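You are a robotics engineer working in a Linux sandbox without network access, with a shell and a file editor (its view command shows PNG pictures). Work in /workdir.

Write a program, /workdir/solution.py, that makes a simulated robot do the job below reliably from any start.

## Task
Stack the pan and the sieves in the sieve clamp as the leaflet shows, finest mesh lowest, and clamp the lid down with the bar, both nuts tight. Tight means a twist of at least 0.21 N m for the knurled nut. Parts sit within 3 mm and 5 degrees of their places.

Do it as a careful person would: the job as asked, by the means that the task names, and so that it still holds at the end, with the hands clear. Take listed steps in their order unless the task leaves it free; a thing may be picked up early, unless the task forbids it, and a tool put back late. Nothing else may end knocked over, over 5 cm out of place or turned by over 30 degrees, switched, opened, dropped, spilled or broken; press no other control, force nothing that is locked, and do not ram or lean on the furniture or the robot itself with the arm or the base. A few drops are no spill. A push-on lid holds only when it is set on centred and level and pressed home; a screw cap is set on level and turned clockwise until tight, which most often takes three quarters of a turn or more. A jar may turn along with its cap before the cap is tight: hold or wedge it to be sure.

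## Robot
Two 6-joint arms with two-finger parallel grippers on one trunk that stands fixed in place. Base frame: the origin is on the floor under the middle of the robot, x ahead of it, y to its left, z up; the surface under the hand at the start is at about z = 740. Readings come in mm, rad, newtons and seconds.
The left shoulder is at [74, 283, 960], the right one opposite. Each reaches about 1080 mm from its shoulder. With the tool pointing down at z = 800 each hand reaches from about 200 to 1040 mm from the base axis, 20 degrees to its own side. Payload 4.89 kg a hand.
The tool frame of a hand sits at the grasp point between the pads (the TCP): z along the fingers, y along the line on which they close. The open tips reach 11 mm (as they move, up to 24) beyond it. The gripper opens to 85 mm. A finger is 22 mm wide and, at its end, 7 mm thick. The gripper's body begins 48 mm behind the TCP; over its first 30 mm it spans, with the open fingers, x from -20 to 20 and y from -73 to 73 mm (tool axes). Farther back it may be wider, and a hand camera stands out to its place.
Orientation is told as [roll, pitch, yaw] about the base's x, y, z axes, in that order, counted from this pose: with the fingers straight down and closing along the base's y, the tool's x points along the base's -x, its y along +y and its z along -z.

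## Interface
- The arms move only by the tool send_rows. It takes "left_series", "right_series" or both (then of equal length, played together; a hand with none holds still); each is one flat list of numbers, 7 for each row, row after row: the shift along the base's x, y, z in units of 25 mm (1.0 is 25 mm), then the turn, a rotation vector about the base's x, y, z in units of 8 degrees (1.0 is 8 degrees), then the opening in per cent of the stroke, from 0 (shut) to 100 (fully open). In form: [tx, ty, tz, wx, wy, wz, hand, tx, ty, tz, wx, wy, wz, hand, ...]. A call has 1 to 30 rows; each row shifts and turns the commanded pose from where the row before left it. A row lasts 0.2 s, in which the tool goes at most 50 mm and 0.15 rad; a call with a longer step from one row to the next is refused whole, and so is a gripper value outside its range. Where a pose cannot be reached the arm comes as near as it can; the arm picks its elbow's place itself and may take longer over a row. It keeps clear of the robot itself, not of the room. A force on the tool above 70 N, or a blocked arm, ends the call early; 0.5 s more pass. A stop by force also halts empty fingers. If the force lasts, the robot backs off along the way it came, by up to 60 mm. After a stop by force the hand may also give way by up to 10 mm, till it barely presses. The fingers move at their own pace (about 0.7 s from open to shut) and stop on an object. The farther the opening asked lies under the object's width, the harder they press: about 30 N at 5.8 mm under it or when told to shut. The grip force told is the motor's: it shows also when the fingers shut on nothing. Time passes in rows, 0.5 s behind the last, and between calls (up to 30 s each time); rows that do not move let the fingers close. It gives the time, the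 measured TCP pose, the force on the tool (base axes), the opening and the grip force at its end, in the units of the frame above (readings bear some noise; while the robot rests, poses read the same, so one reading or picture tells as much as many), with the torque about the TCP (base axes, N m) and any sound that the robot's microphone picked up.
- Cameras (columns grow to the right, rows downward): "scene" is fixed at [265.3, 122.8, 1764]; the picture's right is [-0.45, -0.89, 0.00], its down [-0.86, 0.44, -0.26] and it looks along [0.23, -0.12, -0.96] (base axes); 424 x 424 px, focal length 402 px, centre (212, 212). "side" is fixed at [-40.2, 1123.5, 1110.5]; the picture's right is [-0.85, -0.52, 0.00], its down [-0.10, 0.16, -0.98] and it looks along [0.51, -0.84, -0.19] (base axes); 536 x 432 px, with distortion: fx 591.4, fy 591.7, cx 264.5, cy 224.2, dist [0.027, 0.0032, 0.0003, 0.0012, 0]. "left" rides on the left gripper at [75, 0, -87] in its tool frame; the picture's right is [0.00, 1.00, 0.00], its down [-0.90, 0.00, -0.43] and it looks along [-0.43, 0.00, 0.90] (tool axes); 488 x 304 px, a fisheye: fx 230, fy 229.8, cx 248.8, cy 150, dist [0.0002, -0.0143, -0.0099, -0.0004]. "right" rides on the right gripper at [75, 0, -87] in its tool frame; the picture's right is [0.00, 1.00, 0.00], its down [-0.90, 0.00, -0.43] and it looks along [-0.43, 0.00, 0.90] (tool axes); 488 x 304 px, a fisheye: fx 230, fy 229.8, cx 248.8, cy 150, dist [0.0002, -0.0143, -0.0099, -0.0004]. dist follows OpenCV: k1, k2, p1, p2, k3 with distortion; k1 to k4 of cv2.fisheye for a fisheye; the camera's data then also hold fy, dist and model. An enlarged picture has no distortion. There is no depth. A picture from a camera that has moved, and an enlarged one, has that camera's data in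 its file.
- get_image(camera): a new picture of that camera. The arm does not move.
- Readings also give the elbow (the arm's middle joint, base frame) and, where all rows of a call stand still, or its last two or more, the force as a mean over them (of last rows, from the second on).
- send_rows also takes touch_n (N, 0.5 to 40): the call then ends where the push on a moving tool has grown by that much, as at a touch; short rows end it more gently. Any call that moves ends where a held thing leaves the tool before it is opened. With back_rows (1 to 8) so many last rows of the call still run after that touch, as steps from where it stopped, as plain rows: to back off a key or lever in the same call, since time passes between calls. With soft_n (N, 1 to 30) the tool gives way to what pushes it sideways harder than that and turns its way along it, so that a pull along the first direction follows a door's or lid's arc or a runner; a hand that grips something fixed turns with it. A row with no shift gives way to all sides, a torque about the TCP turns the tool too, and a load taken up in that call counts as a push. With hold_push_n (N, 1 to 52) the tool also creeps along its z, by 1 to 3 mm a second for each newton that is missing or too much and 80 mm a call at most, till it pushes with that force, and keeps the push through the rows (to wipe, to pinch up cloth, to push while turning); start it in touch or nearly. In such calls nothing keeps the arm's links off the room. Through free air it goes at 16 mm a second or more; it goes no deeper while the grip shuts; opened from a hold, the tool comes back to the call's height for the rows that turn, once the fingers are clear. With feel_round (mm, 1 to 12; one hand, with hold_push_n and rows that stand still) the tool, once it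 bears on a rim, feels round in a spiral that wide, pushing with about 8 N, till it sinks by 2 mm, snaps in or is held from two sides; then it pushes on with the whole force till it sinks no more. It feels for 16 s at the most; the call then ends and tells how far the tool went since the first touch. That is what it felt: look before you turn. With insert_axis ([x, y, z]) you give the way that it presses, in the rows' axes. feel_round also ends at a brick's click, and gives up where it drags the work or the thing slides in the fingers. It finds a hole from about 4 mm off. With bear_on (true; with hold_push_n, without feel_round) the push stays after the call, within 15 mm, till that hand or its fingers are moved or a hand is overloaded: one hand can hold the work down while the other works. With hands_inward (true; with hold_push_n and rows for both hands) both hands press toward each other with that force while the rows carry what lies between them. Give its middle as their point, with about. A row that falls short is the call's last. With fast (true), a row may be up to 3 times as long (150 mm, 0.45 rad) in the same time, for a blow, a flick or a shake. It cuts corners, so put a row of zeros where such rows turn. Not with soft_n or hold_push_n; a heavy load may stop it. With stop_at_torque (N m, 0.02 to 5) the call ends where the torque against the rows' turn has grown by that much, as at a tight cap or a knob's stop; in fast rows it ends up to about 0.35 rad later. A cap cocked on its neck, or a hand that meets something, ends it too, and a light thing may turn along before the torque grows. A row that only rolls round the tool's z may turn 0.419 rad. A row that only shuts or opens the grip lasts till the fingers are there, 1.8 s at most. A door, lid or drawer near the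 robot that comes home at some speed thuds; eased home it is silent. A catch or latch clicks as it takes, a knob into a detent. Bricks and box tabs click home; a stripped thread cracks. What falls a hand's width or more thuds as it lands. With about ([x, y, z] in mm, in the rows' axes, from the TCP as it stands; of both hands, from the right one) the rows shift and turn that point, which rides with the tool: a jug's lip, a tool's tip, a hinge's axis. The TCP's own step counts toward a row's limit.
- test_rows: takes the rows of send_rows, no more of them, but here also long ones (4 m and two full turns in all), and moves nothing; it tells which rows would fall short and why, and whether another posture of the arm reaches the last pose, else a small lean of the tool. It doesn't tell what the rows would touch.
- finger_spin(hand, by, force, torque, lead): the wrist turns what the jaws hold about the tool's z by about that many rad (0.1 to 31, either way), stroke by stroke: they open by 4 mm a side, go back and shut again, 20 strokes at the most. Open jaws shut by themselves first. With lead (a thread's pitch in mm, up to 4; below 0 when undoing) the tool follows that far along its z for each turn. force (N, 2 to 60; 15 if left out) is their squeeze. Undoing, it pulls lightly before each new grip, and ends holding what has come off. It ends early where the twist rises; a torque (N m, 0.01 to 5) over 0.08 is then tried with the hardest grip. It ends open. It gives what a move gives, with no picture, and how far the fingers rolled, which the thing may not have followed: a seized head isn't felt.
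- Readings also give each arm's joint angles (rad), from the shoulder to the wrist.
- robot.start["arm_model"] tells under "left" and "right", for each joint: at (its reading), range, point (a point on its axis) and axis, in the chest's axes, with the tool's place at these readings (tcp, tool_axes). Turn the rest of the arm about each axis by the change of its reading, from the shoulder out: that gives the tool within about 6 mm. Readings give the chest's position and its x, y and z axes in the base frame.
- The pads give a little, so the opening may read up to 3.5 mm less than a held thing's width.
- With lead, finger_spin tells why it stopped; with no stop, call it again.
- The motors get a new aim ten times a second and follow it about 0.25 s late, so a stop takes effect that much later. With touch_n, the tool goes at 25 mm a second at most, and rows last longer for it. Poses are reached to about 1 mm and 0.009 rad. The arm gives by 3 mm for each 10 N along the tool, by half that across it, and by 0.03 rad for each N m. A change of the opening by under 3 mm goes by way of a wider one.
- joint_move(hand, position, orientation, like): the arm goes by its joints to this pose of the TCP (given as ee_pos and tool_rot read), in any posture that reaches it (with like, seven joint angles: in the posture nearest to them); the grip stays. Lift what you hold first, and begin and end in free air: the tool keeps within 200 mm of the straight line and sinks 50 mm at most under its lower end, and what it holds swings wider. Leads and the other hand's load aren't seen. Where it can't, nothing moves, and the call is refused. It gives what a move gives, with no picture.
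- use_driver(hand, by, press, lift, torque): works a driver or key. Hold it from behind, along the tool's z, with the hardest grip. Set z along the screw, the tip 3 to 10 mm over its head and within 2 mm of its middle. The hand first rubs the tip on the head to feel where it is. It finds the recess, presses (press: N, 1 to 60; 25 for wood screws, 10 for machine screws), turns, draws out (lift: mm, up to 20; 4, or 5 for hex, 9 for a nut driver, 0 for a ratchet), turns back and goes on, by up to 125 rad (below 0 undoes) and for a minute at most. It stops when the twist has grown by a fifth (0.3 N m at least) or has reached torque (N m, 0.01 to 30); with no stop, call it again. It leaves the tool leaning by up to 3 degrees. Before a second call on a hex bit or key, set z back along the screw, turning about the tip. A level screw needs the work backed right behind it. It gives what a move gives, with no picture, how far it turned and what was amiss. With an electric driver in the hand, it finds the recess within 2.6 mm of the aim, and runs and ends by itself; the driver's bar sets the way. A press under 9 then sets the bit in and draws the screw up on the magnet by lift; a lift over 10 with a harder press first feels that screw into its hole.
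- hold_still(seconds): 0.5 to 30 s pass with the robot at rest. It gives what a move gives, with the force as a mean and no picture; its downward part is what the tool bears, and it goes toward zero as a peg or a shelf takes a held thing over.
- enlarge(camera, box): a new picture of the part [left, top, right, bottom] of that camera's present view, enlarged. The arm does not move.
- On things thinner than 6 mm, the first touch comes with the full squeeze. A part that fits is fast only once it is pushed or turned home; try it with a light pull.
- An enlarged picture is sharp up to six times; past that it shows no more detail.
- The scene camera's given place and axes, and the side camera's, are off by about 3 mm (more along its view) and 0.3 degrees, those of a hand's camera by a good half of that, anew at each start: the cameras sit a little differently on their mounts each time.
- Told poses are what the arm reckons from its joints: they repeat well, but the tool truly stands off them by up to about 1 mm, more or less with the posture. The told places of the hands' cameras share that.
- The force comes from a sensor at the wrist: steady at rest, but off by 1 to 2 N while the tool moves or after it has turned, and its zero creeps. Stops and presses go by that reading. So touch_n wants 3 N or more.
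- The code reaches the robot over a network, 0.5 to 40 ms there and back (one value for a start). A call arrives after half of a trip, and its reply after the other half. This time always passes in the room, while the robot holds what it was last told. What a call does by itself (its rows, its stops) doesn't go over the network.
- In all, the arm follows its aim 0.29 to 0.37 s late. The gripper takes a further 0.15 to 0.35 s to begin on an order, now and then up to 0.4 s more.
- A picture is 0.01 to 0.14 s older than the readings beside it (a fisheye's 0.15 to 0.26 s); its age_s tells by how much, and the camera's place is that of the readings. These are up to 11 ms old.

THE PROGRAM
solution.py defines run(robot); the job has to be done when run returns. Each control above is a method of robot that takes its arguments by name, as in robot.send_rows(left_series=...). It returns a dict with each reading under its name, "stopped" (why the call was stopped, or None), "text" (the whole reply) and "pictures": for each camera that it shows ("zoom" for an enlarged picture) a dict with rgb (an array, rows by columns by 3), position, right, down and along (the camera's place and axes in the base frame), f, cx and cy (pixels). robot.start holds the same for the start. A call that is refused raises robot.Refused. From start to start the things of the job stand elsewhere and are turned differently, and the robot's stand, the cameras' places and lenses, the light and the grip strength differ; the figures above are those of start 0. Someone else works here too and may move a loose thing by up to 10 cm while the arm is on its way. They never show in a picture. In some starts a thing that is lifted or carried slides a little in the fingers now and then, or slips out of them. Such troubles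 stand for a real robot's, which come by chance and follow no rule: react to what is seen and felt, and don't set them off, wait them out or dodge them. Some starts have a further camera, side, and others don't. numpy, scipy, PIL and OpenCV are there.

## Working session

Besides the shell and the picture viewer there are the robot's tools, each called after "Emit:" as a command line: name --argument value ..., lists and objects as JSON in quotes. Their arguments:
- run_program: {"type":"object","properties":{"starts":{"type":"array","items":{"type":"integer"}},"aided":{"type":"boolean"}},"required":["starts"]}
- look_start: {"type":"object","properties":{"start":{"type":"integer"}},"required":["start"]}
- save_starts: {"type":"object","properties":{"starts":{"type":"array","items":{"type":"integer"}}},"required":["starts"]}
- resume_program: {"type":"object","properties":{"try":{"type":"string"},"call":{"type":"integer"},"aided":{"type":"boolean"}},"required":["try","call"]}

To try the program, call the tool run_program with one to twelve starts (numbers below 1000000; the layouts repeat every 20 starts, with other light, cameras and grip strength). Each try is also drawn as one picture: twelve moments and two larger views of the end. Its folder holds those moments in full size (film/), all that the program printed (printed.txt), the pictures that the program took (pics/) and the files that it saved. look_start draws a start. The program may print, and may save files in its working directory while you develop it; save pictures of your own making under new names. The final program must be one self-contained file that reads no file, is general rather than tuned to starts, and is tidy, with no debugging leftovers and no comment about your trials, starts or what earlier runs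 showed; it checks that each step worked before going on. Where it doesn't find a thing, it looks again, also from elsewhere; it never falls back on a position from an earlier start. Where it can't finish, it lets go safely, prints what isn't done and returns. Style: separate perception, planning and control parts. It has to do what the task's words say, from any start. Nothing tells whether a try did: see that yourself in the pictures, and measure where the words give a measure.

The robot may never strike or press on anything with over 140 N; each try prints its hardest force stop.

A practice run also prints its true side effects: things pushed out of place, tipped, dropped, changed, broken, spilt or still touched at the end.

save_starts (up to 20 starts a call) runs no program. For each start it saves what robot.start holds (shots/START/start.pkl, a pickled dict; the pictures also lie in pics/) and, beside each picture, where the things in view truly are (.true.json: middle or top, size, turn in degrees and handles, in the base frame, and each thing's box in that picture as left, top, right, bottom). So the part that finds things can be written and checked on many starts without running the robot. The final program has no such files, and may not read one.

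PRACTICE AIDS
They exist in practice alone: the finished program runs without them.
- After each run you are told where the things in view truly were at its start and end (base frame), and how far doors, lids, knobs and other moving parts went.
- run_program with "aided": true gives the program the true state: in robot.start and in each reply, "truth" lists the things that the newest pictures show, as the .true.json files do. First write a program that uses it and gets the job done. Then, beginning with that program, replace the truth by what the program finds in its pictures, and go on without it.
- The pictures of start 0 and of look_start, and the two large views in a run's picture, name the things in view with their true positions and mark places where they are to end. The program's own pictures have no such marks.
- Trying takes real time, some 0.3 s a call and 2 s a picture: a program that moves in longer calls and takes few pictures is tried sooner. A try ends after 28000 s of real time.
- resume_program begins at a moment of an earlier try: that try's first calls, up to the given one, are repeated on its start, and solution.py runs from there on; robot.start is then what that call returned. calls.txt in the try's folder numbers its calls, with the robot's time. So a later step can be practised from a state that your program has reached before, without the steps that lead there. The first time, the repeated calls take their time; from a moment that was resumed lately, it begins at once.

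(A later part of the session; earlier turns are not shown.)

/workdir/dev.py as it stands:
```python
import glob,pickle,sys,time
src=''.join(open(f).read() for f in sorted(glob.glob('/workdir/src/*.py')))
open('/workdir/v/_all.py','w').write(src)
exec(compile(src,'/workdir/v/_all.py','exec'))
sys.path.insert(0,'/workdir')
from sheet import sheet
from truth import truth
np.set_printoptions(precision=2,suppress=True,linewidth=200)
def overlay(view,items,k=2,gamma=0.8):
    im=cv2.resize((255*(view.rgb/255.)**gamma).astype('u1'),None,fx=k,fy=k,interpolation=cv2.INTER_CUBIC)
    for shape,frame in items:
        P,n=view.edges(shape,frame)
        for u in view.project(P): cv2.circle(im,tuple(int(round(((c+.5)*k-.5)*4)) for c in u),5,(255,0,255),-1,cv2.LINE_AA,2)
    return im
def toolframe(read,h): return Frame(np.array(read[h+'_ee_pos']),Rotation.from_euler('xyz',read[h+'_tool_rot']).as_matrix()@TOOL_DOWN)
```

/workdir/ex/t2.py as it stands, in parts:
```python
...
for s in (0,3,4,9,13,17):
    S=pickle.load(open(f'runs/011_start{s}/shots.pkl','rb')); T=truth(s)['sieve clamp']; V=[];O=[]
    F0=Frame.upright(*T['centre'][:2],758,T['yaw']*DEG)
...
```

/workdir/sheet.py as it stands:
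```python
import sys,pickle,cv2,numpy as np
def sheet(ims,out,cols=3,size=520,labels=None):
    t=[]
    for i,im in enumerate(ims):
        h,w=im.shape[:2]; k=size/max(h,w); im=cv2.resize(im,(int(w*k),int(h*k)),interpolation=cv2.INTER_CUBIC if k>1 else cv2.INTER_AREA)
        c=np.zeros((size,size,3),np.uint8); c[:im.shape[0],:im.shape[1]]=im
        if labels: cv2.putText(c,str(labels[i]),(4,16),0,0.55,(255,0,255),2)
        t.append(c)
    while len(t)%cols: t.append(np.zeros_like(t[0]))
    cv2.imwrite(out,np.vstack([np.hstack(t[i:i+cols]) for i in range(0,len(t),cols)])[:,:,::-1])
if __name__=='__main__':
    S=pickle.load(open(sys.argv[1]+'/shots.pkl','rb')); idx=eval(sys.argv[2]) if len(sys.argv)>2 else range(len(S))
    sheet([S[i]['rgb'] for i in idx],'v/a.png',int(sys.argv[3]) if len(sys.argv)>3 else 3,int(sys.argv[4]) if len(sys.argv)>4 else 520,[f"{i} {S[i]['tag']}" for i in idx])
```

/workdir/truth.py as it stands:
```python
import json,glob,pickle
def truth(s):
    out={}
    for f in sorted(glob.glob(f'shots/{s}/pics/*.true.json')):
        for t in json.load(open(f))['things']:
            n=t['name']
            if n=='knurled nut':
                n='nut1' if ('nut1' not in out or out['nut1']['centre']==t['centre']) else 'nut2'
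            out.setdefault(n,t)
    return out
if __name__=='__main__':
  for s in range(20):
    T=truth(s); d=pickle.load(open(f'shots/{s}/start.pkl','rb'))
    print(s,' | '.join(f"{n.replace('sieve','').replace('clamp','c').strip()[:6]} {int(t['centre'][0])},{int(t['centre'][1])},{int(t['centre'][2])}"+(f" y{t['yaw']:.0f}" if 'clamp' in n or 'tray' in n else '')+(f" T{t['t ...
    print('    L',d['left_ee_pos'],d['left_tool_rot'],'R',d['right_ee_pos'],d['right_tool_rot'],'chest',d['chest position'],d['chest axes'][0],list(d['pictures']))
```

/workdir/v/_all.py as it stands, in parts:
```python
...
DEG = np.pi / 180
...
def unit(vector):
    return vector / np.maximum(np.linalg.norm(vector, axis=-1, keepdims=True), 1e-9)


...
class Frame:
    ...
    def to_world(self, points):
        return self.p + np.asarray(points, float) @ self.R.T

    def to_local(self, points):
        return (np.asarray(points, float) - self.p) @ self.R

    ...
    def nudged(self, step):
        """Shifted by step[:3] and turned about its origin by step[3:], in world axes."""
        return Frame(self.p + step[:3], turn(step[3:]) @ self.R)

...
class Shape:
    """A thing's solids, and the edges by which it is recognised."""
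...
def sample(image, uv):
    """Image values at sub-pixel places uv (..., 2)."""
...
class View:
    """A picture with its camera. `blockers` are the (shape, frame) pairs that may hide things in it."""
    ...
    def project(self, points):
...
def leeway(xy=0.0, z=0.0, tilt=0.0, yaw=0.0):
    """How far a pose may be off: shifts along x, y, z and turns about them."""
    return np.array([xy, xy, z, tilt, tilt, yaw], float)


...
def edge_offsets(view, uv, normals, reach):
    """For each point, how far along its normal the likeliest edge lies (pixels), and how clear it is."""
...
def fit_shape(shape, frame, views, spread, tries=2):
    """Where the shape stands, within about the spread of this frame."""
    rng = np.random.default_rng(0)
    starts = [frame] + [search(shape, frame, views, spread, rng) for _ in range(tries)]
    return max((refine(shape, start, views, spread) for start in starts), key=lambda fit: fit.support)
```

Emit:
run_program --starts '[110,111,112,113,114,115,116,117,118,119]' --aided true

```text
start 110: the program ran to its end; ended at 15 s after 23 calls; force stops 0; side effects: none; picture: runs/013_start110/film.png
truly, at the start (base frame, mm): sieve clamp middle [775.0, -6.0, 843.0], turned 72.0 degrees; sieve pan middle [544.0, -36.0, 754.0], turned 82.0 degrees; purple sieve middle [725.0, 205.0, 758.0], turned 11.0 degrees; blue sieve middle [554.0, 356.0, 758.0], turned -94.0 degrees; green sieve middle [717.0, -218.0, 758.0], turned -55.0 degrees; yellow sieve middle [522.0, 67.0, 754.0], turned -96.0 degrees; orange sieve middle [787.0, 339.0, 758.0], turned 40.0 degrees; red sieve middle [547.0, 244.0, 758.0], turned -94.0 degrees; sieve lid middle [662.0, 349.0, 761.0], turned -94.0 degrees; clamp bar middle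 [615.0, -332.0, 750.0], turned 26.0 degrees; knurled nut middle [417.0, -304.0, 748.0], turned 146.0 degrees; knurled nut middle [828.0, -202.0, 752.0], turned -164.0 degrees; sieve clamp tray middle [695.0, -280.0, 746.0], turned -90.0 degrees; sieve tray middle [658.0, 293.0, 745.0], turned -94.0 degrees
truly, at the end (base frame, mm): sieve clamp middle [775.0, -6.0, 843.0], turned 72.0 degrees; sieve pan middle [544.0, -36.0, 754.0], turned 82.0 degrees; purple sieve middle [725.0, 205.0, 758.0], turned 11.0 degrees; blue sieve middle [554.0, 356.0, 758.0], turned -94.0 degrees; green sieve middle [717.0, -218.0, 758.0], turned -55.0 degrees; yellow sieve middle [522.0, 67.0, 754.0], turned -96.0 degrees; orange sieve middle [787.0, 339.0, 758.0], turned 40.0 degrees; red sieve middle [547.0, 244.0, 758.0], turned -94.0 degrees; sieve lid middle [662.0, 349.0, 761.0], turned -94.0 degrees; clamp bar middle [615.0, -332.0, 750.0], turned 26.0 degrees; knurled nut middle [417.0, -304.0, 748.0], turned 146.0 degrees; knurled nut middle [828.0, -202.0, 752.0], turned -164.0 degrees
(424, 424, 3) 341.9

start 111: the program ran to its end; ended at 16 s after 23 calls; force stops 0; side effects: none; picture: runs/013_start111/film.png
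truly, at the start (base frame, mm): sieve clamp middle [703.0, -17.0, 843.0], turned -22.0 degrees; sieve pan middle [344.0, -153.0, 754.0], turned -89.0 degrees; purple sieve middle [754.0, 186.0, 758.0], turned -65.0 degrees; blue sieve middle [537.0, 326.0, 758.0], turned -90.0 degrees; green sieve middle [662.0, -295.0, 758.0], turned 52.0 degrees; yellow sieve middle [645.0, 214.0, 758.0], turned -90.0 degrees; orange sieve middle [498.0, 12.0, 754.0], turned 44.0 degrees; red sieve middle [537.0, 214.0, 758.0], turned -90.0 degrees; sieve lid middle [645.0, 326.0, 761.0], turned -90.0 degrees; clamp bar middle [566.0, -336.0, 757.0], turned -79.0 degrees; knurled nut middle [526.0, -147.0, 750.0], turned 22.0 degrees; knurled nut middle [754.0, -358.0, 752.0], turned 16.0 degrees; sieve clamp tray middle [645.0, -280.0, 746.0], turned -90.0 degrees; sieve tray middle [645.0, 270.0, 745.0], turned -90.0 degrees; sieve stack leaflet middle [925.0, 41.0, 873.0], turned -91.0 degrees
truly, at the end (base frame, mm): sieve clamp middle [703.0, -17.0, 843.0], turned -22.0 degrees; sieve pan middle [344.0, -153.0, 754.0], turned -89.0 degrees; purple sieve middle [754.0, 186.0, 758.0], turned -65.0 degrees; blue sieve middle [537.0, 326.0, 758.0], turned -90.0 degrees; green sieve middle [662.0, -295.0, 758.0], turned 52.0 degrees; yellow sieve middle [645.0, 214.0, 758.0], turned -90.0 degrees; orange sieve middle [498.0, 12.0, 754.0], turned 44.0 degrees; red sieve middle [537.0, 214.0, 758.0], turned -90.0 degrees; sieve lid middle [645.0, 326.0, 761.0], turned -90.0 degrees; clamp bar middle [566.0, -336.0, 757.0], turned -79.0 degrees; knurled nut middle [526.0, -147.0, 750.0], turned 22.0 degrees; knurled nut middle [754.0, -358.0, 752.0], turned 16.0 degrees;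 sieve clamp tray middle [645.0, -280.0, 746.0], turned -90.0 degrees
(424, 424, 3) 381.2

start 112: the program ran to its end; ended at 15 s after 23 calls; force stops 0; side effects: none; picture: runs/013_start112/film.png
truly, at the start (base frame, mm): sieve clamp middle [692.0, -166.0, 843.0], turned -177.0 degrees; sieve pan middle [423.0, -268.0, 754.0], turned -124.0 degrees; purple sieve middle [751.0, 109.0, 758.0], turned -92.0 degrees; blue sieve middle [331.0, 37.0, 754.0], turned 11.0 degrees; green sieve middle [642.0, -335.0, 758.0], turned -43.0 degrees; yellow sieve middle [657.0, 82.0, 758.0], turned -97.0 degrees; orange sieve middle [754.0, 221.0, 758.0], turned -92.0 degrees; red sieve middle [540.0, 230.0, 758.0], turned -77.0 degrees; sieve lid middle [646.0, 224.0, 761.0], turned -92.0 degrees; clamp bar middle [506.0, -80.0, 746.0], turned 94.0 degrees; knurled nut middle [536.0, -303.0, 752.0], turned 119.0 degrees; knurled nut middle [561.0, -436.0, 752.0], turned 115.0 degrees; sieve tray middle [645.0, 168.0, 745.0], turned -92.0 degrees; sieve clamp tray middle [645.0, -380.0, 746.0], turned -90.0 degrees
truly, at the end (base frame, mm): sieve clamp middle [692.0, -166.0, 843.0], turned -177.0 degrees; sieve pan middle [423.0, -268.0, 754.0], turned -124.0 degrees; purple sieve middle [751.0, 109.0, 758.0], turned -92.0 degrees; blue sieve middle [331.0, 37.0, 754.0], turned 11.0 degrees; green sieve middle [642.0, -335.0, 758.0], turned -43.0 degrees; yellow sieve middle [657.0, 82.0, 758.0], turned -97.0 degrees; orange sieve middle [754.0, 221.0, 758.0], turned -92.0 degrees; red sieve middle [540.0, 230.0, 758.0], turned -77.0 degrees; sieve lid middle [646.0, 224.0, 761.0], turned -92.0 degrees; clamp bar middle [506.0,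 -80.0, 746.0], turned 94.0 degrees; knurled nut middle [536.0, -303.0, 752.0], turned 119.0 degrees; knurled nut middle [561.0, -436.0, 752.0], turned 115.0 degrees; sieve clamp tray middle [645.0, -380.0, 746.0], turned -90.0 degrees
(424, 424, 3) 345.7

start 113: the program ran to its end; ended at 16 s after 23 calls; force stops 0; side effects: none; picture: runs/013_start113/film.png
truly, at the start (base frame, mm): sieve clamp middle [558.0, -55.0, 843.0], turned 121.0 degrees; sieve pan middle [760.0, -254.0, 758.0], turned 21.0 degrees; purple sieve middle [767.0, 35.0, 754.0], turned -19.0 degrees; blue sieve middle [585.0, 320.0, 758.0], turned -93.0 degrees; green sieve middle [779.0, -415.0, 758.0], turned -20.0 degrees; yellow sieve middle [613.0, 422.0, 756.0], turned 169.0 degrees; orange sieve middle [458.0, 146.0, 754.0], turned 27.0 degrees; red sieve middle [776.0, -92.0, 754.0], turned -50.0 degrees; sieve lid middle [693.0, 315.0, 761.0], turned -93.0 degrees; clamp bar middle [684.0, -335.0, 750.0], turned 178.0 degrees; knurled nut middle [671.0, -437.0, 752.0], turned 80.0 degrees; knurled nut middle [626.0, -388.0, 752.0], turned 95.0 degrees; sieve clamp tray middle [697.0, -333.0, 746.0], turned -90.0 degrees; sieve tray middle [690.0, 259.0, 745.0], turned -93.0 degrees; sieve stack leaflet middle [978.0, -10.0, 873.0], turned -89.0 degrees
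truly, at the end (base frame, mm): sieve clamp middle [558.0, -55.0, 843.0], turned 121.0 degrees; sieve pan middle [760.0, -254.0, 758.0], turned 21.0 degrees; purple sieve middle [767.0, 35.0, 754.0], turned -19.0 degrees; blue sieve middle [585.0, 320.0, 758.0], turned -93.0 degrees; green sieve middle [779.0, -415.0, 758.0], turned -20.0 degrees; yellow sieve middle [613.0, 422.0, 756.0], turned 169.0 degrees; orange sieve middle [458.0, 146.0, 754.0], turned 27.0 degrees; red sieve middle [776.0, -92.0, 754.0], turned -50.0 degrees; sieve lid middle [693.0, 315.0, 761.0], turned -93.0 degrees; clamp bar middle [684.0, -335.0, 750.0], turned 178.0 degrees; knurled nut middle [671.0, -437.0, 752.0], turned 80.0 degrees; knurled nut middle [626.0, -388.0, 752.0], turned 95.0 degrees
(424, 424, 3) 428.3

start 114: the program ran to its end; ended at 15 s after 23 calls; force stops 0; side effects: none; picture: runs/013_start114/film.png
truly, at the start (base frame, mm): sieve clamp middle [580.0, -98.0, 843.0], turned -143.0 degrees; sieve pan middle [772.0, -134.0, 754.0], turned -102.0 degrees; purple sieve middle [586.0, 55.0, 754.0], turned 179.0 degrees; blue sieve middle [573.0, 304.0, 758.0], turned -92.0 degrees; green sieve middle [742.0, 4.0, 754.0], turned 176.0 degrees; yellow sieve middle [680.0, 162.0, 758.0], turned 129.0 degrees; orange sieve middle [788.0, 297.0, 758.0], turned -92.0 degrees; red sieve middle [569.0, 192.0, 758.0], turned -92.0 degrees; sieve lid middle [681.0, 300.0, 761.0], turned -92.0 degrees; clamp bar middle [531.0, -289.0, 757.0], turned -94.0 degrees; knurled nut middle [638.0, -384.0, 752.0], turned 139.0 degrees; knurled nut middle [645.0, -440.0, 753.0], turned -31.0 degrees; sieve tray middle [679.0, 244.0, 745.0],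 turned -92.0 degrees; sieve clamp tray middle [695.0, -330.0, 746.0], turned -90.0 degrees
truly, at the end (base frame, mm): sieve clamp middle [580.0, -98.0, 843.0], turned -143.0 degrees; sieve pan middle [772.0, -134.0, 754.0], turned -102.0 degrees; purple sieve middle [586.0, 55.0, 754.0], turned 179.0 degrees; blue sieve middle [573.0, 304.0, 758.0], turned -92.0 degrees; green sieve middle [742.0, 4.0, 754.0], turned 176.0 degrees; yellow sieve middle [680.0, 162.0, 758.0], turned 129.0 degrees; orange sieve middle [788.0, 297.0, 758.0], turned -92.0 degrees; red sieve middle [569.0, 192.0, 758.0], turned -92.0 degrees; sieve lid middle [681.0, 300.0, 761.0], turned -92.0 degrees; clamp bar middle [531.0, -289.0, 757.0], turned -94.0 degrees; knurled nut middle [638.0, -384.0, 752.0], turned 139.0 degrees; knurled nut middle [645.0, -440.0, 753.0], turned -31.0 degrees
(424, 424, 3) 373.4

start 115: the program ran to its end; ended at 15 s after 23 calls; force stops 0; side effects: none; picture: runs/013_start115/film.png
truly, at the start (base frame, mm): sieve clamp middle [775.0, -137.0, 843.0], turned 73.0 degrees; sieve pan middle [667.0, -347.0, 758.0], turned -54.0 degrees; purple sieve middle [803.0, 64.0, 758.0], turned -90.0 degrees; blue sieve middle [538.0, -134.0, 754.0], turned 10.0 degrees; green sieve middle [799.0, -419.0, 758.0], turned -143.0 degrees; yellow sieve middle [581.0, 201.0, 758.0], turned -28.0 degrees; orange sieve middle [803.0, 176.0, 758.0], turned -90.0 degrees; red sieve middle [661.0, 47.0, 758.0], turned -86.0 degrees; sieve lid middle [695.0, 176.0, 761.0], turned -90.0 degrees; clamp bar middle [412.0, -168.0, 746.0], turned 125.0 degrees; knurled nut middle [511.0, -476.0, 750.0], turned -84.0 degrees; knurled nut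 middle [625.0, -528.0, 752.0], turned -110.0 degrees; sieve clamp tray middle [689.0, -426.0, 746.0], turned -90.0 degrees; sieve tray middle [695.0, 120.0, 745.0], turned -90.0 degrees
truly, at the end (base frame, mm): sieve clamp middle [775.0, -137.0, 843.0], turned 73.0 degrees; sieve pan middle [667.0, -347.0, 758.0], turned -54.0 degrees; purple sieve middle [803.0, 64.0, 758.0], turned -90.0 degrees; blue sieve middle [538.0, -134.0, 754.0], turned 10.0 degrees; green sieve middle [799.0, -419.0, 758.0], turned -143.0 degrees; yellow sieve middle [581.0, 201.0, 758.0], turned -28.0 degrees; orange sieve middle [803.0, 176.0, 758.0], turned -90.0 degrees; red sieve middle [661.0, 47.0, 758.0], turned -86.0 degrees; sieve lid middle [695.0, 176.0, 761.0], turned -90.0 degrees; clamp bar middle [412.0, -168.0, 746.0], turned 125.0 degrees; knurled nut middle [511.0, -476.0, 750.0], turned -84.0 degrees; knurled nut middle [625.0, -528.0, 752.0], turned -110.0 degrees
(424, 424, 3) 387.1

start 116: the program ran to its end; ended at 16 s after 23 calls; force stops 0; side effects: none; picture: runs/013_start116/film.png
truly, at the start (base frame, mm): sieve clamp middle [684.0, -178.0, 843.0], turned -95.0 degrees; sieve pan middle [785.0, -408.0, 758.0], turned -7.0 degrees; purple sieve middle [772.0, 48.0, 758.0], turned 150.0 degrees; blue sieve middle [781.0, 273.0, 754.0], turned -112.0 degrees; green sieve middle [623.0, -474.0, 758.0], turned 93.0 degrees; yellow sieve middle [562.0, 76.0, 758.0], turned -139.0 degrees; orange sieve middle [891.0, 166.0, 756.0], turned -23.0 degrees; red sieve middle [546.0, -146.0, 754.0], turned 124.0 degrees; sieve lid middle [690.0, 173.0, 761.0], turned -94.0 degrees; clamp bar middle [454.0, -386.0, 753.0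], turned -38.0 degrees; knurled nut middle [794.0, -241.0, 748.0], turned -82.0 degrees; knurled nut middle [695.0, -510.0, 752.0], turned 15.0 degrees; sieve clamp tray middle [658.0, -435.0, 746.0], turned -92.0 degrees; sieve tray middle [686.0, 117.0, 745.0], turned -94.0 degrees
truly, at the end (base frame, mm): sieve clamp middle [684.0, -178.0, 843.0], turned -95.0 degrees; sieve pan middle [785.0, -408.0, 758.0], turned -7.0 degrees; purple sieve middle [772.0, 48.0, 758.0], turned 150.0 degrees; blue sieve middle [781.0, 273.0, 754.0], turned -112.0 degrees; green sieve middle [623.0, -474.0, 758.0], turned 93.0 degrees; yellow sieve middle [562.0, 76.0, 758.0], turned -139.0 degrees; orange sieve middle [891.0, 166.0, 756.0], turned -23.0 degrees; red sieve middle [546.0, -146.0, 754.0], turned 124.0 degrees; sieve lid middle [690.0, 173.0, 761.0], turned -94.0 degrees; clamp bar middle [454.0, -386.0, 753.0], turned -38.0 degrees; knurled nut middle [794.0, -241.0, 748.0], turned -82.0 degrees; knurled nut middle [695.0, -510.0, 752.0], turned 15.0 degrees
(424, 424, 3) 337.4

start 117: the program ran to its end; ended at 16 s after 23 calls; force stops 0; side effects: none; picture: runs/013_start117/film.png
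truly, at the start (base frame, mm): sieve clamp middle [665.0, -80.0, 843.0], turned 13.0 degrees; sieve pan middle [471.0, -122.0, 754.0], turned -75.0 degrees; purple sieve middle [735.0, 199.0, 758.0], turned -67.0 degrees; blue sieve middle [479.0, 21.0, 754.0], turned -85.0 degrees; green sieve middle [759.0, -411.0, 758.0], turned 29.0 degrees; yellow sieve middle [727.0, 71.0, 756.0], turned 32.0 degrees; orange sieve middle [740.0, 308.0, 758.0], turned -176.0 degrees; red sieve middle [520.0, 174.0, 758.0], turned -90.0 degrees; sieve lid middle [527.0, 279.0, 761.0], turned 135.0 degrees; clamp bar middle [505.0, -357.0, 759.0], turned 28.0 degrees; knurled nut middle [792.0, -245.0, 752.0], turned 85.0 degrees; knurled nut middle [367.0, -259.0, 748.0], turned -89.0 degrees; sieve tray middle [628.0, 230.0, 745.0], turned -90.0 degrees; sieve clamp tray middle [642.0, -327.0, 746.0], turned -93.0 degrees; sieve stack leaflet middle [925.0, -55.0, 873.0], turned -90.0 degrees
truly, at the end (base frame, mm): sieve clamp middle [665.0, -80.0, 843.0], turned 13.0 degrees; sieve pan middle [471.0, -122.0, 754.0], turned -75.0 degrees; purple sieve middle [735.0, 199.0, 758.0], turned -67.0 degrees; blue sieve middle [479.0, 21.0, 754.0], turned -85.0 degrees; green sieve middle [759.0, -411.0, 758.0], turned 29.0 degrees; yellow sieve middle [727.0, 71.0, 756.0], turned 32.0 degrees; orange sieve middle [740.0, 308.0, 758.0], turned -176.0 degrees; red sieve middle [520.0, 174.0, 758.0], turned -90.0 degrees; sieve lid middle [527.0, 279.0, 761.0], turned 135.0 degrees; clamp bar middle [505.0, -357.0, 759.0], turned 28.0 degrees; knurled nut middle [792.0, -245.0, 752.0], turned 85.0 degrees; knurled nut middle [367.0, -259.0, 748.0], turned -89.0 degrees; sieve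 clamp tray middle [642.0, -327.0, 746.0], turned -93.0 degrees
(424, 424, 3) 423.3

start 118: the program ran to its end; ended at 15 s after 23 calls; force stops 0; side effects: none; picture: runs/013_start118/film.png
truly, at the start (base frame, mm): sieve clamp middle [721.0, -39.0, 843.0], turned 45.0 degrees; sieve pan middle [748.0, -379.0, 758.0], turned -57.0 degrees; purple sieve middle [785.0, 181.0, 758.0], turned -95.0 degrees; blue sieve middle [603.0, 171.0, 758.0], turned 130.0 degrees; green sieve middle [782.0, -251.0, 758.0], turned -15.0 degrees; yellow sieve middle [532.0, -17.0, 754.0], turned -60.0 degrees; orange sieve middle [803.0, 276.0, 758.0], turned -90.0 degrees; red sieve middle [408.0, 107.0, 754.0], turned 135.0 degrees; sieve lid middle [695.0, 276.0, 761.0], turned -90.0 degrees; clamp bar middle [551.0, -234.0, 758.0], turned 91.0 degrees; knurled nut middle [653.0, -350.0, 752.0], turned 76.0 degrees; knurled nut middle [956.0, -331.0, 748.0], turned 16.0 degrees; sieve tray middle [695.0, 220.0, 745.0], turned -90.0 degrees; sieve clamp tray middle [673.0, -333.0, 746.0], turned -91.0 degrees; sieve stack leaflet middle [975.0, -55.0, 873.0], turned -90.0 degrees
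truly, at the end (base frame, mm): sieve clamp middle [721.0, -39.0, 843.0], turned 45.0 degrees; sieve pan middle [748.0, -379.0, 758.0], turned -57.0 degrees; purple sieve middle [785.0, 181.0, 758.0], turned -95.0 degrees; blue sieve middle [603.0, 171.0, 758.0], turned 130.0 degrees; green sieve middle [782.0, -251.0, 758.0], turned -15.0 degrees; yellow sieve middle [532.0, -17.0, 754.0], turned -60.0 degrees; orange sieve middle [803.0, 276.0, 758.0], turned -90.0 degrees; red sieve middle [408.0, 107.0, 754.0], turned 135.0 degrees; sieve lid middle [695.0, 276.0, 761.0], turned -90.0 degrees; clamp bar middle [551.0, -234.0, 758.0], turned 91.0 degrees; knurled nut middle [653.0, -350.0, 752.0], turned 76.0 degrees; knurled nut middle [956.0, -331.0, 748.0], turned 16.0 degrees
(424, 424, 3) 512.3

start 119: the program ran to its end; ended at 15 s after 23 calls; force stops 0; side effects: none; picture: runs/013_start119/film.png
truly, at the start (base frame, mm): sieve clamp middle [669.0, -33.0, 843.0], turned -127.0 degrees; sieve pan middle [695.0, -274.0, 758.0], turned -90.0 degrees; purple sieve middle [818.0, 28.0, 754.0], turned -179.0 degrees; blue sieve middle [567.0, 284.0, 758.0], turned 119.0 degrees; green sieve middle [803.0, -274.0, 758.0], turned -90.0 degrees; yellow sieve middle [649.0, 154.0, 758.0], turned -107.0 degrees; orange sieve middle [775.0, 154.0, 758.0], turned 31.0 degrees; red sieve middle [498.0, 19.0, 754.0], turned 28.0 degrees; sieve lid middle [681.0, 287.0, 761.0], turned -98.0 degrees; clamp bar middle [566.0, -296.0, 759.0], turned 12.0 degrees; knurled nut middle [458.0, -223.0, 748.0], turned 92.0 degrees; knurled nut middle [625.0, -172.0, 748.0], turned -73.0 degrees; sieve tray middle [673.0, 232.0, 745.0],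 turned -98.0 degrees; sieve clamp tray middle [695.0, -330.0, 746.0], turned -90.0 degrees
truly, at the end (base frame, mm): sieve clamp middle [669.0, -33.0, 843.0], turned -127.0 degrees; sieve pan middle [695.0, -274.0, 758.0], turned -90.0 degrees; purple sieve middle [818.0, 28.0, 754.0], turned -179.0 degrees; blue sieve middle [567.0, 284.0, 758.0], turned 119.0 degrees; green sieve middle [803.0, -274.0, 758.0], turned -90.0 degrees; yellow sieve middle [649.0, 154.0, 758.0], turned -107.0 degrees; orange sieve middle [775.0, 154.0, 758.0], turned 31.0 degrees; red sieve middle [498.0, 19.0, 754.0], turned 28.0 degrees; sieve lid middle [681.0, 287.0, 761.0], turned -98.0 degrees; clamp bar middle [566.0, -296.0, 759.0], turned 12.0 degrees; knurled nut middle [458.0, -223.0, 748.0], turned 92.0 degrees; knurled nut middle [625.0, -172.0, 748.0], turned -73.0 degrees
(424, 424, 3) 381.9
```

```bash
cd /workdir
python3 - <<'E'
exec(open('dev.py').read())
import glob
ims=[];lab=[]
for s in range(100,120):
    S=pickle.load(open(glob.glob(f'runs/01[23]_start{s}')[0]+'/shots.pkl','rb'))
    xs=np.arange(1300,150,-2.5); ys=np.arange(750,-900,-2.5)
    P=np.stack(np.broadcast_arrays(xs[:,None],ys[None,:],750.),-1)
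    out=np.zeros(P.shape,'u1')
    for p in S[5:]:
        v=View(p); uv=v.project(P); m=((uv>2)&(uv<v.size-3)).all(-1)
        out[m]=sample(v.rgb,uv)[m]
    ims.append(out); lab.append(s)
    cv2.imwrite(f'v/top{s}.png',out[:,:,::-1])
def grid(ims,c,lab):
    ims=[cv2.putText(i.copy(),str(l),(4,20),0,0.7,(255,0,255),2) for i,l in zip(ims,lab)]
    return np.vstack([np.hstack(ims[i:i+c]) for i in range(0,len(ims),c)])[:,:,::-1]
cv2.imwrite('v/a.png',grid(ims[:9],3,lab[:9])); cv2.imwrite('v/b.png',grid(ims[9:18],3,lab[9:18]))
E
```

```text
(no output)
```

View /workdir/v/a.png

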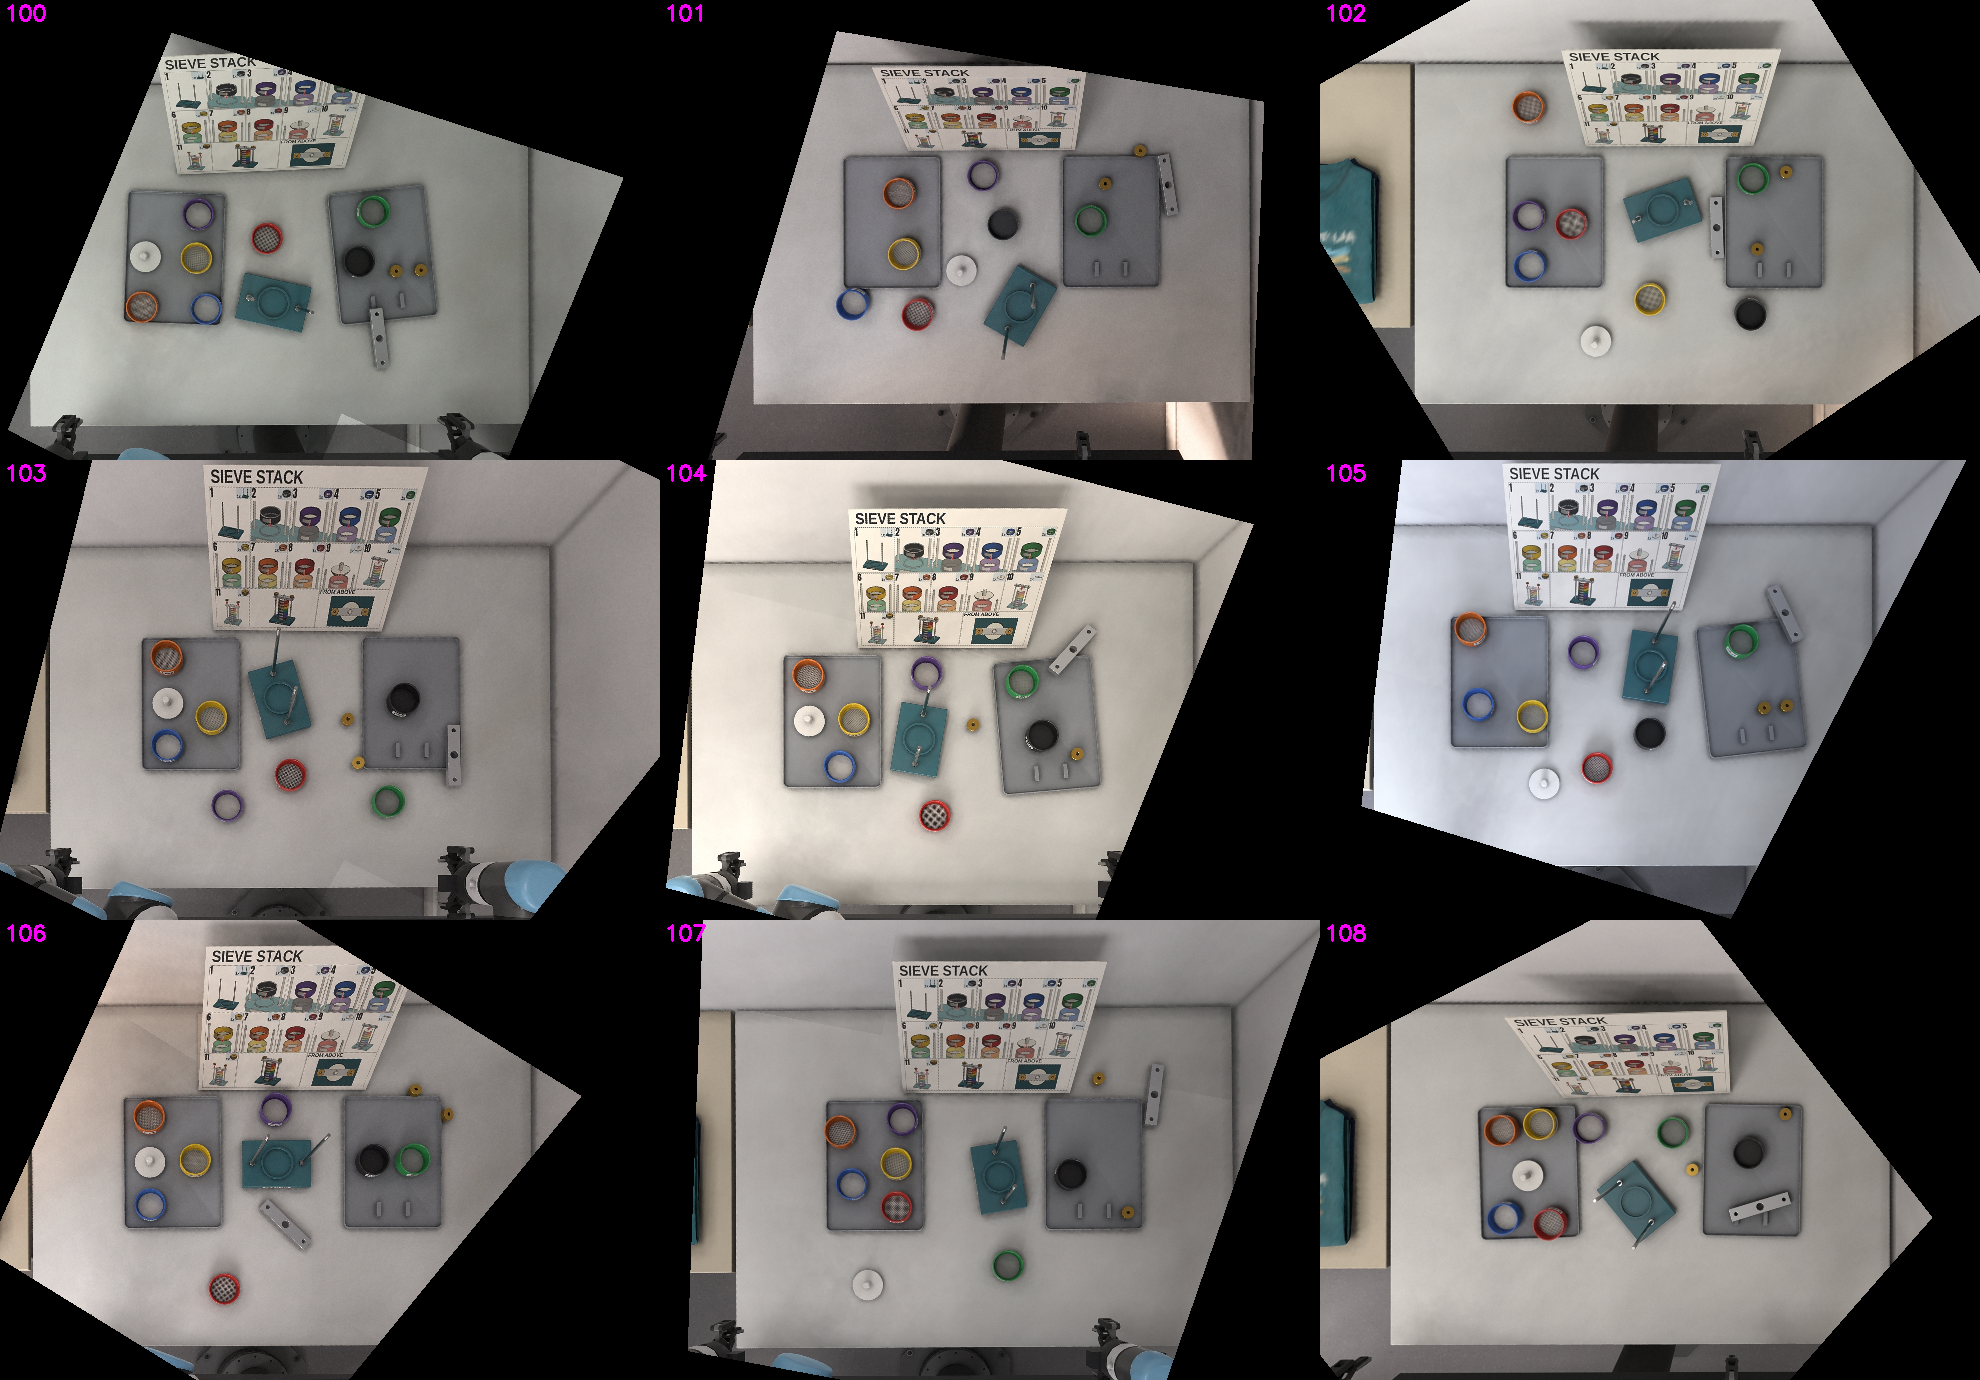

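```bash
cd /workdir && cat >> dev.py <<'E'
def load(s): return pickle.load(open(sorted(glob.glob(f'/workdir/runs/*_start{s}'))[-1]+'/shots.pkl','rb'))
E
python3 - <<'E'
exec(open('dev.py').read())
ims=[]
for s,i in ((100,0),(104,2)):
    p=load(s)[i]; v=View(p); T=toolframe(p['read'],p['cam'])
    im=cv2.resize((255*(v.rgb/255.)**0.6).astype('u1'),None,fx=2,fy=2,interpolation=cv2.INTER_CUBIC)
    for sy in (-1,1):
        for X in ([11,42.6*sy,11],[-11,42.6*sy,11],[11,49.6*sy,11],[-11,42.6*sy,-26.5],[11,42.6*sy,-26.5]):
            u=v.project(T.to_world(X)); cv2.circle(im,(int(u[0]*2+.5),int(u[1]*2+.5)),2,(255,0,255),-1)
    ims.append(im); print(p['f'],p['cx'],p['cy'],T.to_local(p['position']),v.camera.R.T@T.R,p['read'][p['cam']+'_width'])
cv2.imwrite('v/a.png',np.hstack(ims)[:,:,::-1])
E
```

```text
383.0 246.0 134.3 [ 75.5   -0.65 -87.6 ] [[-0.    1.   -0.  ]
 [-0.9  -0.   -0.43]
 [-0.43  0.    0.9 ]] 85.2
383.0 246.0 134.3 [ 74.6   0.6 -87.4] [[-0.    1.   -0.  ]
 [-0.9  -0.   -0.43]
 [-0.43  0.    0.9 ]] 85.2
```

View /workdir/v/a.png

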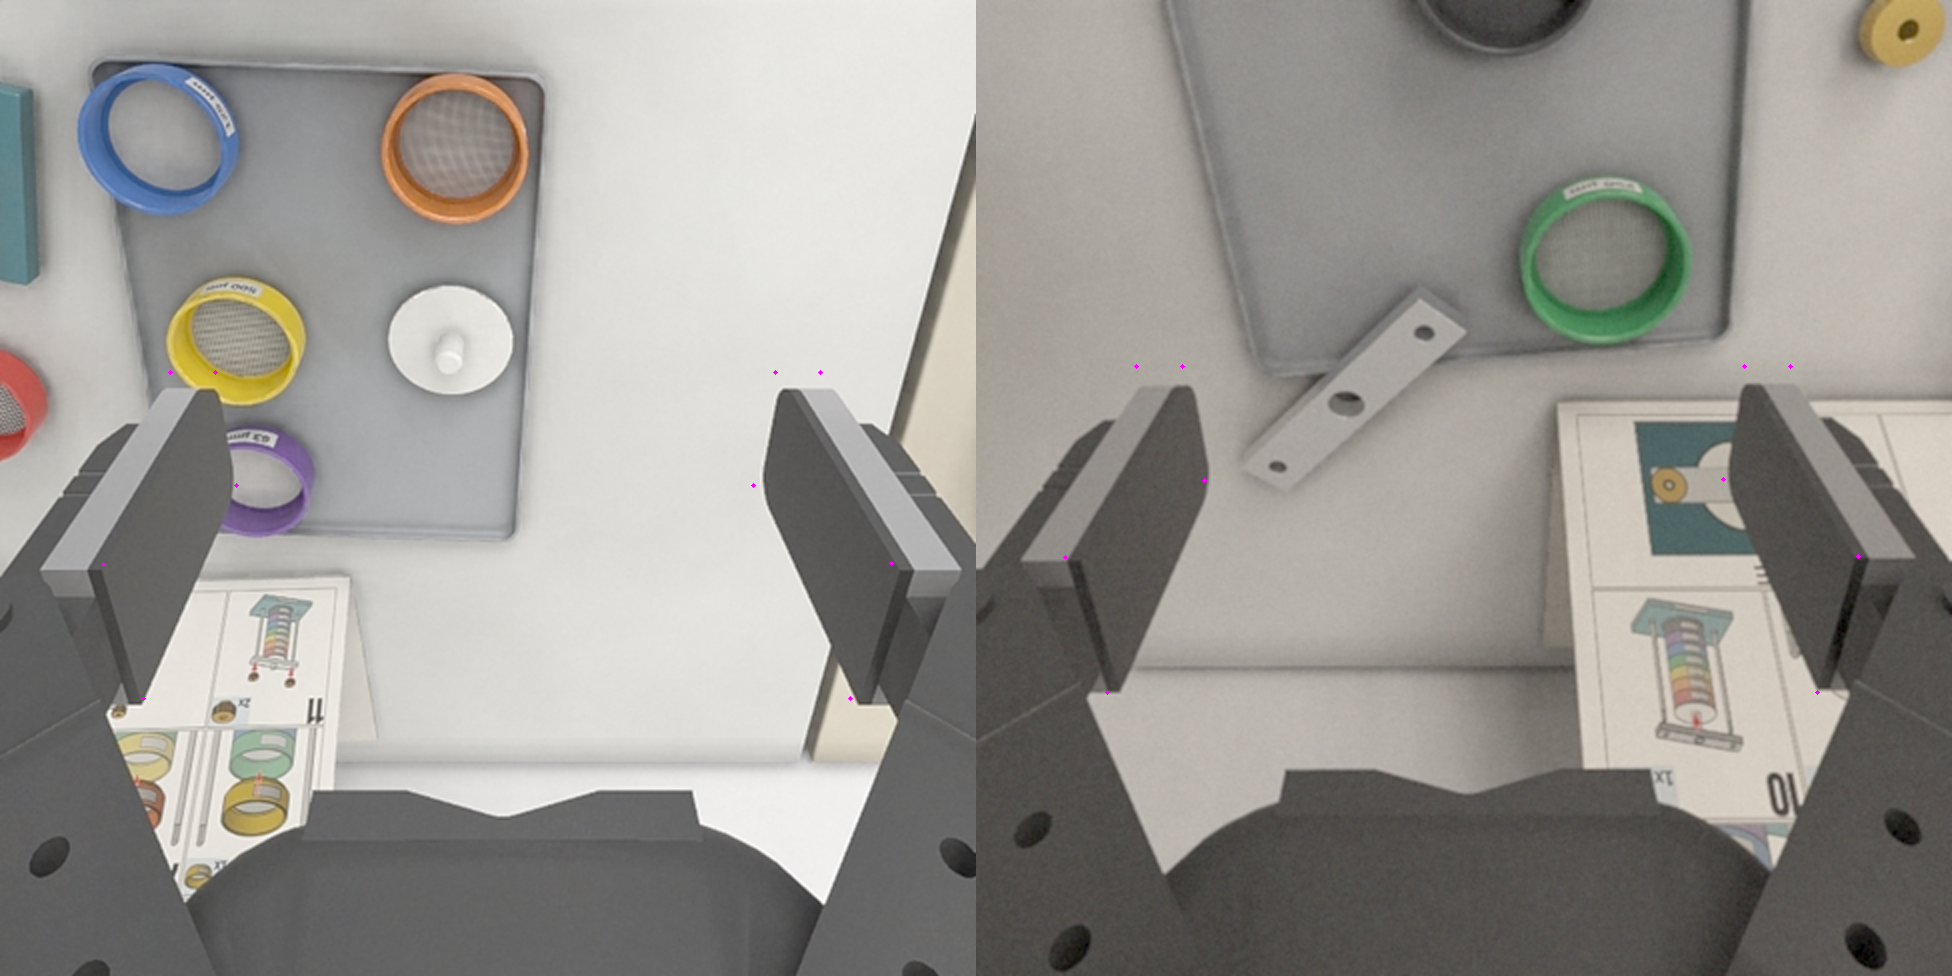

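```bash
cd /workdir && cat > ex/pads.py <<'E'
exec(open('dev.py').read())
def gripper(q):
    Y,Y1,Y2,Xn,Xf,Zt,Zb,Xp,Yp,Yv,Zv=q
    L=[]
    for s in (-1,1):
        L+=[((Xf,s*Y,Zb+1),(Xf,s*Y,Zt-7)),((-5,s*Y,Zt),(5,s*Y,Zt)),((Xn,s*Y1,Zb+1),(Xn,s*Y1,Zt-6)),((Xn,s*Y2,Zb+1),(Xn,s*Y2,Zt-8)),
            ((Xn,s*(Y1+.5),Zb),(Xn,s*(Y2-.5),Zb)),((Xp,s*(Yv+.7),-48),(Xp,s*(Yp-.7),-48)),((Xp,s*Yv,-48),(Xp,s*.5,-48-Zv*(1-.5/Yv))),((Xp+1,s*Yp,-48),(Xp+8,s*Yp,-48))]
    return Shape([],lines=L[:7]+L[8:15],spacing=1.0)
q=np.array([43.0,44.4,50.3,11,-11,11,-26,18,17.5,9,3.])
V=[]
for s in range(100,120):
    S=load(s)
    for i in (0,2):
        p=S[i]; V.append((View(p),toolframe(p['read'],p['cam'])))
if __name__=='__main__':
  v,T=V[0]
  # palm x from first pictures
  for Xp in (14,16,18,20,22):
    print(Xp,v.project(T.to_world([[Xp,17.5,-48],[Xp,0,-51]]))*2)
E
python3 ex/pads.py
```

```text
14 [[714.49 742.29]
 [499.28 780.64]]
16 [[717.62 726.38]
 [499.4  764.55]]
18 [[720.83 710.01]
 [499.52 747.98]]
20 [[724.14 693.17]
 [499.64 730.91]]
22 [[727.54 675.84]
 [499.77 713.32]]
```

```bash
cd /workdir && cat > ex/pads.py <<'E'
exec(open('dev.py').read())
names='Y1 Y2 Xn Xf Zt Zb Xp Zp Yp Yv Zv'.split()
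def gripper(q):
    Y1,Y2,Xn,Xf,Zt,Zb,Xp,Zp,Yp,Yv,Zv=q; Y=42.6
    L=[]
    for s in (-1,1):
        L+=[((Xf,s*Y,Zb+1),(Xf,s*Y,Zt-7)),((-5,s*Y,Zt),(5,s*Y,Zt)),((Xn,s*Y1,Zb+1),(Xn,s*Y1,Zt-6)),((Xn,s*Y2,Zb+1),(Xn,s*Y2,Zt-8)),
            ((Xn,s*(Y1+.5),Zb),(Xn,s*(Y2-.5),Zb)),((Xp,s*(Yv+.7),Zp),(Xp,s*(Yp-.7),Zp)),((Xp,s*Yv,Zp),(Xp,0,Zp-Zv)),((Xp,s*Yp,Zp-.5),(Xp,s*Yp,Zp-3.5))]
    return np.array(L,float)
N=[24,8,24,24,4,7,9,3]*2
def pts(q):
    L=gripper(q); P=[];D=[]
    for (a,b),n in zip(L,N):
        P.append(a+np.outer((np.arange(n)+.5)/n,b-a)); D.append(np.tile(unit(b-a),(n,1)))
    return np.vstack(P),np.vstack(D)
q=np.array([43.9,50.0,11,-11,10.5,-26.5,17.5,-55,14,7,2.])
V=[]
for s in range(100,120):
    S=load(s)
    for i in (0,2):
        p=S[i]; V.append((View(p),toolframe(p['read'],p['cam'])))
# init frames from pads only
pad=Shape([],lines=[l for i,l in enumerate(gripper(q)) if i%8<5],spacing=1.0)
F=[fit_shape(pad,T,[v],leeway(4,6,0.005,0.005)).frame for v,T in V]
# palm init by search on pictures
from scipy.optimize import least_squares
def meas(v,F,q,reach):
    P,D=pts(q); W=F.to_world(P); uv=v.project(W); t=unit(v.project(W+.1*D@F.R.T)-uv); n=t[:,::-1]*[1,-1]
    o,c=edge_offsets(v,uv,n,reach); return uv+o[:,None]*n,n,c
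for it,reach in enumerate((14,8,5,3,2,2,1.5)):
    M=[meas(v,f,q,reach) for (v,T),f in zip(V,F)]
    A=[];b=[];res=[]
    nq=len(q); rows=[]
    H=np.zeros((nq+6*len(V),)*2); g=np.zeros(len(H))
    for k,((v,T),f,(u,n,c)) in enumerate(zip(V,F,M)):
        P=pts(q)[0]; uv=v.project(f.to_world(P)); r=((u-uv)*n).sum(1); res.append(r)
        w=c**2/(1+(r/(0.3*reach))**2)**2/0.3**2
        J=[((v.project(f.to_world(pts(q+1e-3*e)[0]))-uv)*n).sum(1)/1e-3 for e in np.eye(nq)]
        J+=[((v.project(f.nudged(1e-4*e).to_world(P))-uv)*n).sum(1)/1e-4 for e in np.eye(6)]
        J=np.array(J).T; ix=np.r_[0:nq,nq+6*k:nq+6*k+6]
        H[np.ix_(ix,ix)]+=J.T@(J*w[:,None]); g[ix]+=J.T@(w*r)
        cur=np.r_[f.p-T.p,Rotation.from_matrix(f.R@T.R.T).as_rotvec()]; pr=1/np.array([1.5,1.5,2.5,.003,.003,.003])**2
        j=ix[nq:]; H[j,j]+=pr; g[j]-=pr*cur
    H[range(nq),range(nq)]+=1/3.**2
    d=np.linalg.solve(H,g); q=q+d[:nq]; F=[f.nudged(d[nq+6*k:nq+6*k+6]) for k,f in enumerate(F)]
    res=np.array(res); print(reach,dict(zip(names,q.round(2).tolist())),'med',np.median(abs(res)).round(3))
print('sd',np.sqrt(np.diag(np.linalg.inv(H))[:nq]))
e=np.cumsum([0]+N); print('per line',[np.median(res[:,a:b]).round(2).item() for a,b in zip(e,e[1:])],[np.median(res[:,a:b],1).std().round(2).item() for a,b in zip(e,e[1:])])
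E=np.array([np.r_[T.to_local(f.p),Rotation.from_matrix(T.R.T@f.R).as_rotvec()/DEG] for f,(v,T) in zip(F,V)])
print(E.mean(0),E.std(0)); print(E[:8])
C=np.array([np.r_[f.to_local(v.camera.p),T.to_local(v.camera.p)] for f,(v,T) in zip(F,V)]); print('true cam / told cam',C.mean(0),C.std(0))
ims=[overlay(V[k][0],[(Shape([],lines=gripper(q),spacing=2),F[k])],gamma=.6)[350:] for k in (0,9)]
cv2.imwrite('v/a.png',np.hstack(ims)[:,:,::-1])
E
python3 ex/pads.py
```

```text
14 {'Y1': 43.94, 'Y2': 49.21, 'Xn': 11.4, 'Xf': -10.65, 'Zt': 10.53, 'Zb': -26.89, 'Xp': 19.15, 'Zp': -56.11, 'Yp': 13.73, 'Yv': 7.7, 'Zv': 1.49} med 0.45
8 {'Y1': 44.18, 'Y2': 49.33, 'Xn': 11.01, 'Xf': -10.68, 'Zt': 10.5, 'Zb': -26.7, 'Xp': 18.53, 'Zp': -56.01, 'Yp': 13.8, 'Yv': 8.98, 'Zv': 1.32} med 0.273
5 {'Y1': 44.15, 'Y2': 49.29, 'Xn': 11.05, 'Xf': -10.69, 'Zt': 10.5, 'Zb': -26.75, 'Xp': 17.97, 'Zp': -55.72, 'Yp': 13.9, 'Yv': 9.94, 'Zv': 1.28} med 0.129
3 {'Y1': 44.12, 'Y2': 49.26, 'Xn': 11.08, 'Xf': -10.69, 'Zt': 10.5, 'Zb': -26.79, 'Xp': 17.66, 'Zp': -55.54, 'Yp': 13.96, 'Yv': 10.38, 'Zv': 1.27} med 0.124
2 {'Y1': 44.12, 'Y2': 49.25, 'Xn': 11.09, 'Xf': -10.69, 'Zt': 10.5, 'Zb': -26.79, 'Xp': 17.52, 'Zp': -55.44, 'Yp': 13.99, 'Yv': 10.59, 'Zv': 1.27} med 0.122
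2 {'Y1': 44.1, 'Y2': 49.24, 'Xn': 11.11, 'Xf': -10.69, 'Zt': 10.5, 'Zb': -26.81, 'Xp': 17.3, 'Zp': -55.31, 'Yp': 14.04, 'Yv': 10.81, 'Zv': 1.28} med 0.117
1.5 {'Y1': 44.1, 'Y2': 49.23, 'Xn': 11.12, 'Xf': -10.69, 'Zt': 10.51, 'Zb': -26.81, 'Xp': 17.22, 'Zp': -55.26, 'Yp': 14.05, 'Yv': 10.94, 'Zv': 1.29} med 0.117
sd [0.09 0.11 0.27 0.24 0.39 0.41 0.42 0.43 0.09 0.2  0.02]
per line [-0.04, -0.02, 0.02, 0.02, 0.01, -0.04, 0.02, 0.31, -0.01, -0.01, 0.01, 0.02, 0.01, 0.12, 0.05, -0.05] [0.13, 0.07, 0.16, 0.07, 0.12, 0.48, 0.4, 0.72, 0.16, 0.09, 0.18, 0.06, 0.12, 0.44, 0.34, 0.71]
[-0.   -0.14  0.   -0.04 -0.09 -0.05] [1.15 1.22 1.75 0.1  0.13 0.09]
[[ 0.24  0.33 -0.84 -0.14 -0.02 -0.09]
 [ 0.91 -2.53 -0.85 -0.13 -0.19 -0.04]
 [ 2.28  1.55 -0.27 -0.05 -0.06 -0.1 ]
 [-1.43 -0.99 -0.7   0.12 -0.1  -0.15]
 [-0.35 -1.68  1.2  -0.12 -0.18 -0.05]
 [ 1.3  -0.95  0.88 -0.08 -0.12 -0.08]
 [-1.76  0.47  3.43 -0.24  0.09  0.05]
 [-1.87  0.64  3.2   0.09  0.23 -0.1 ]]
true cam / told cam [ 74.91   0.05 -87.51  75.04  -0.23 -87.39] [1.19 1.15 1.69 0.44 0.53 0.13]
```

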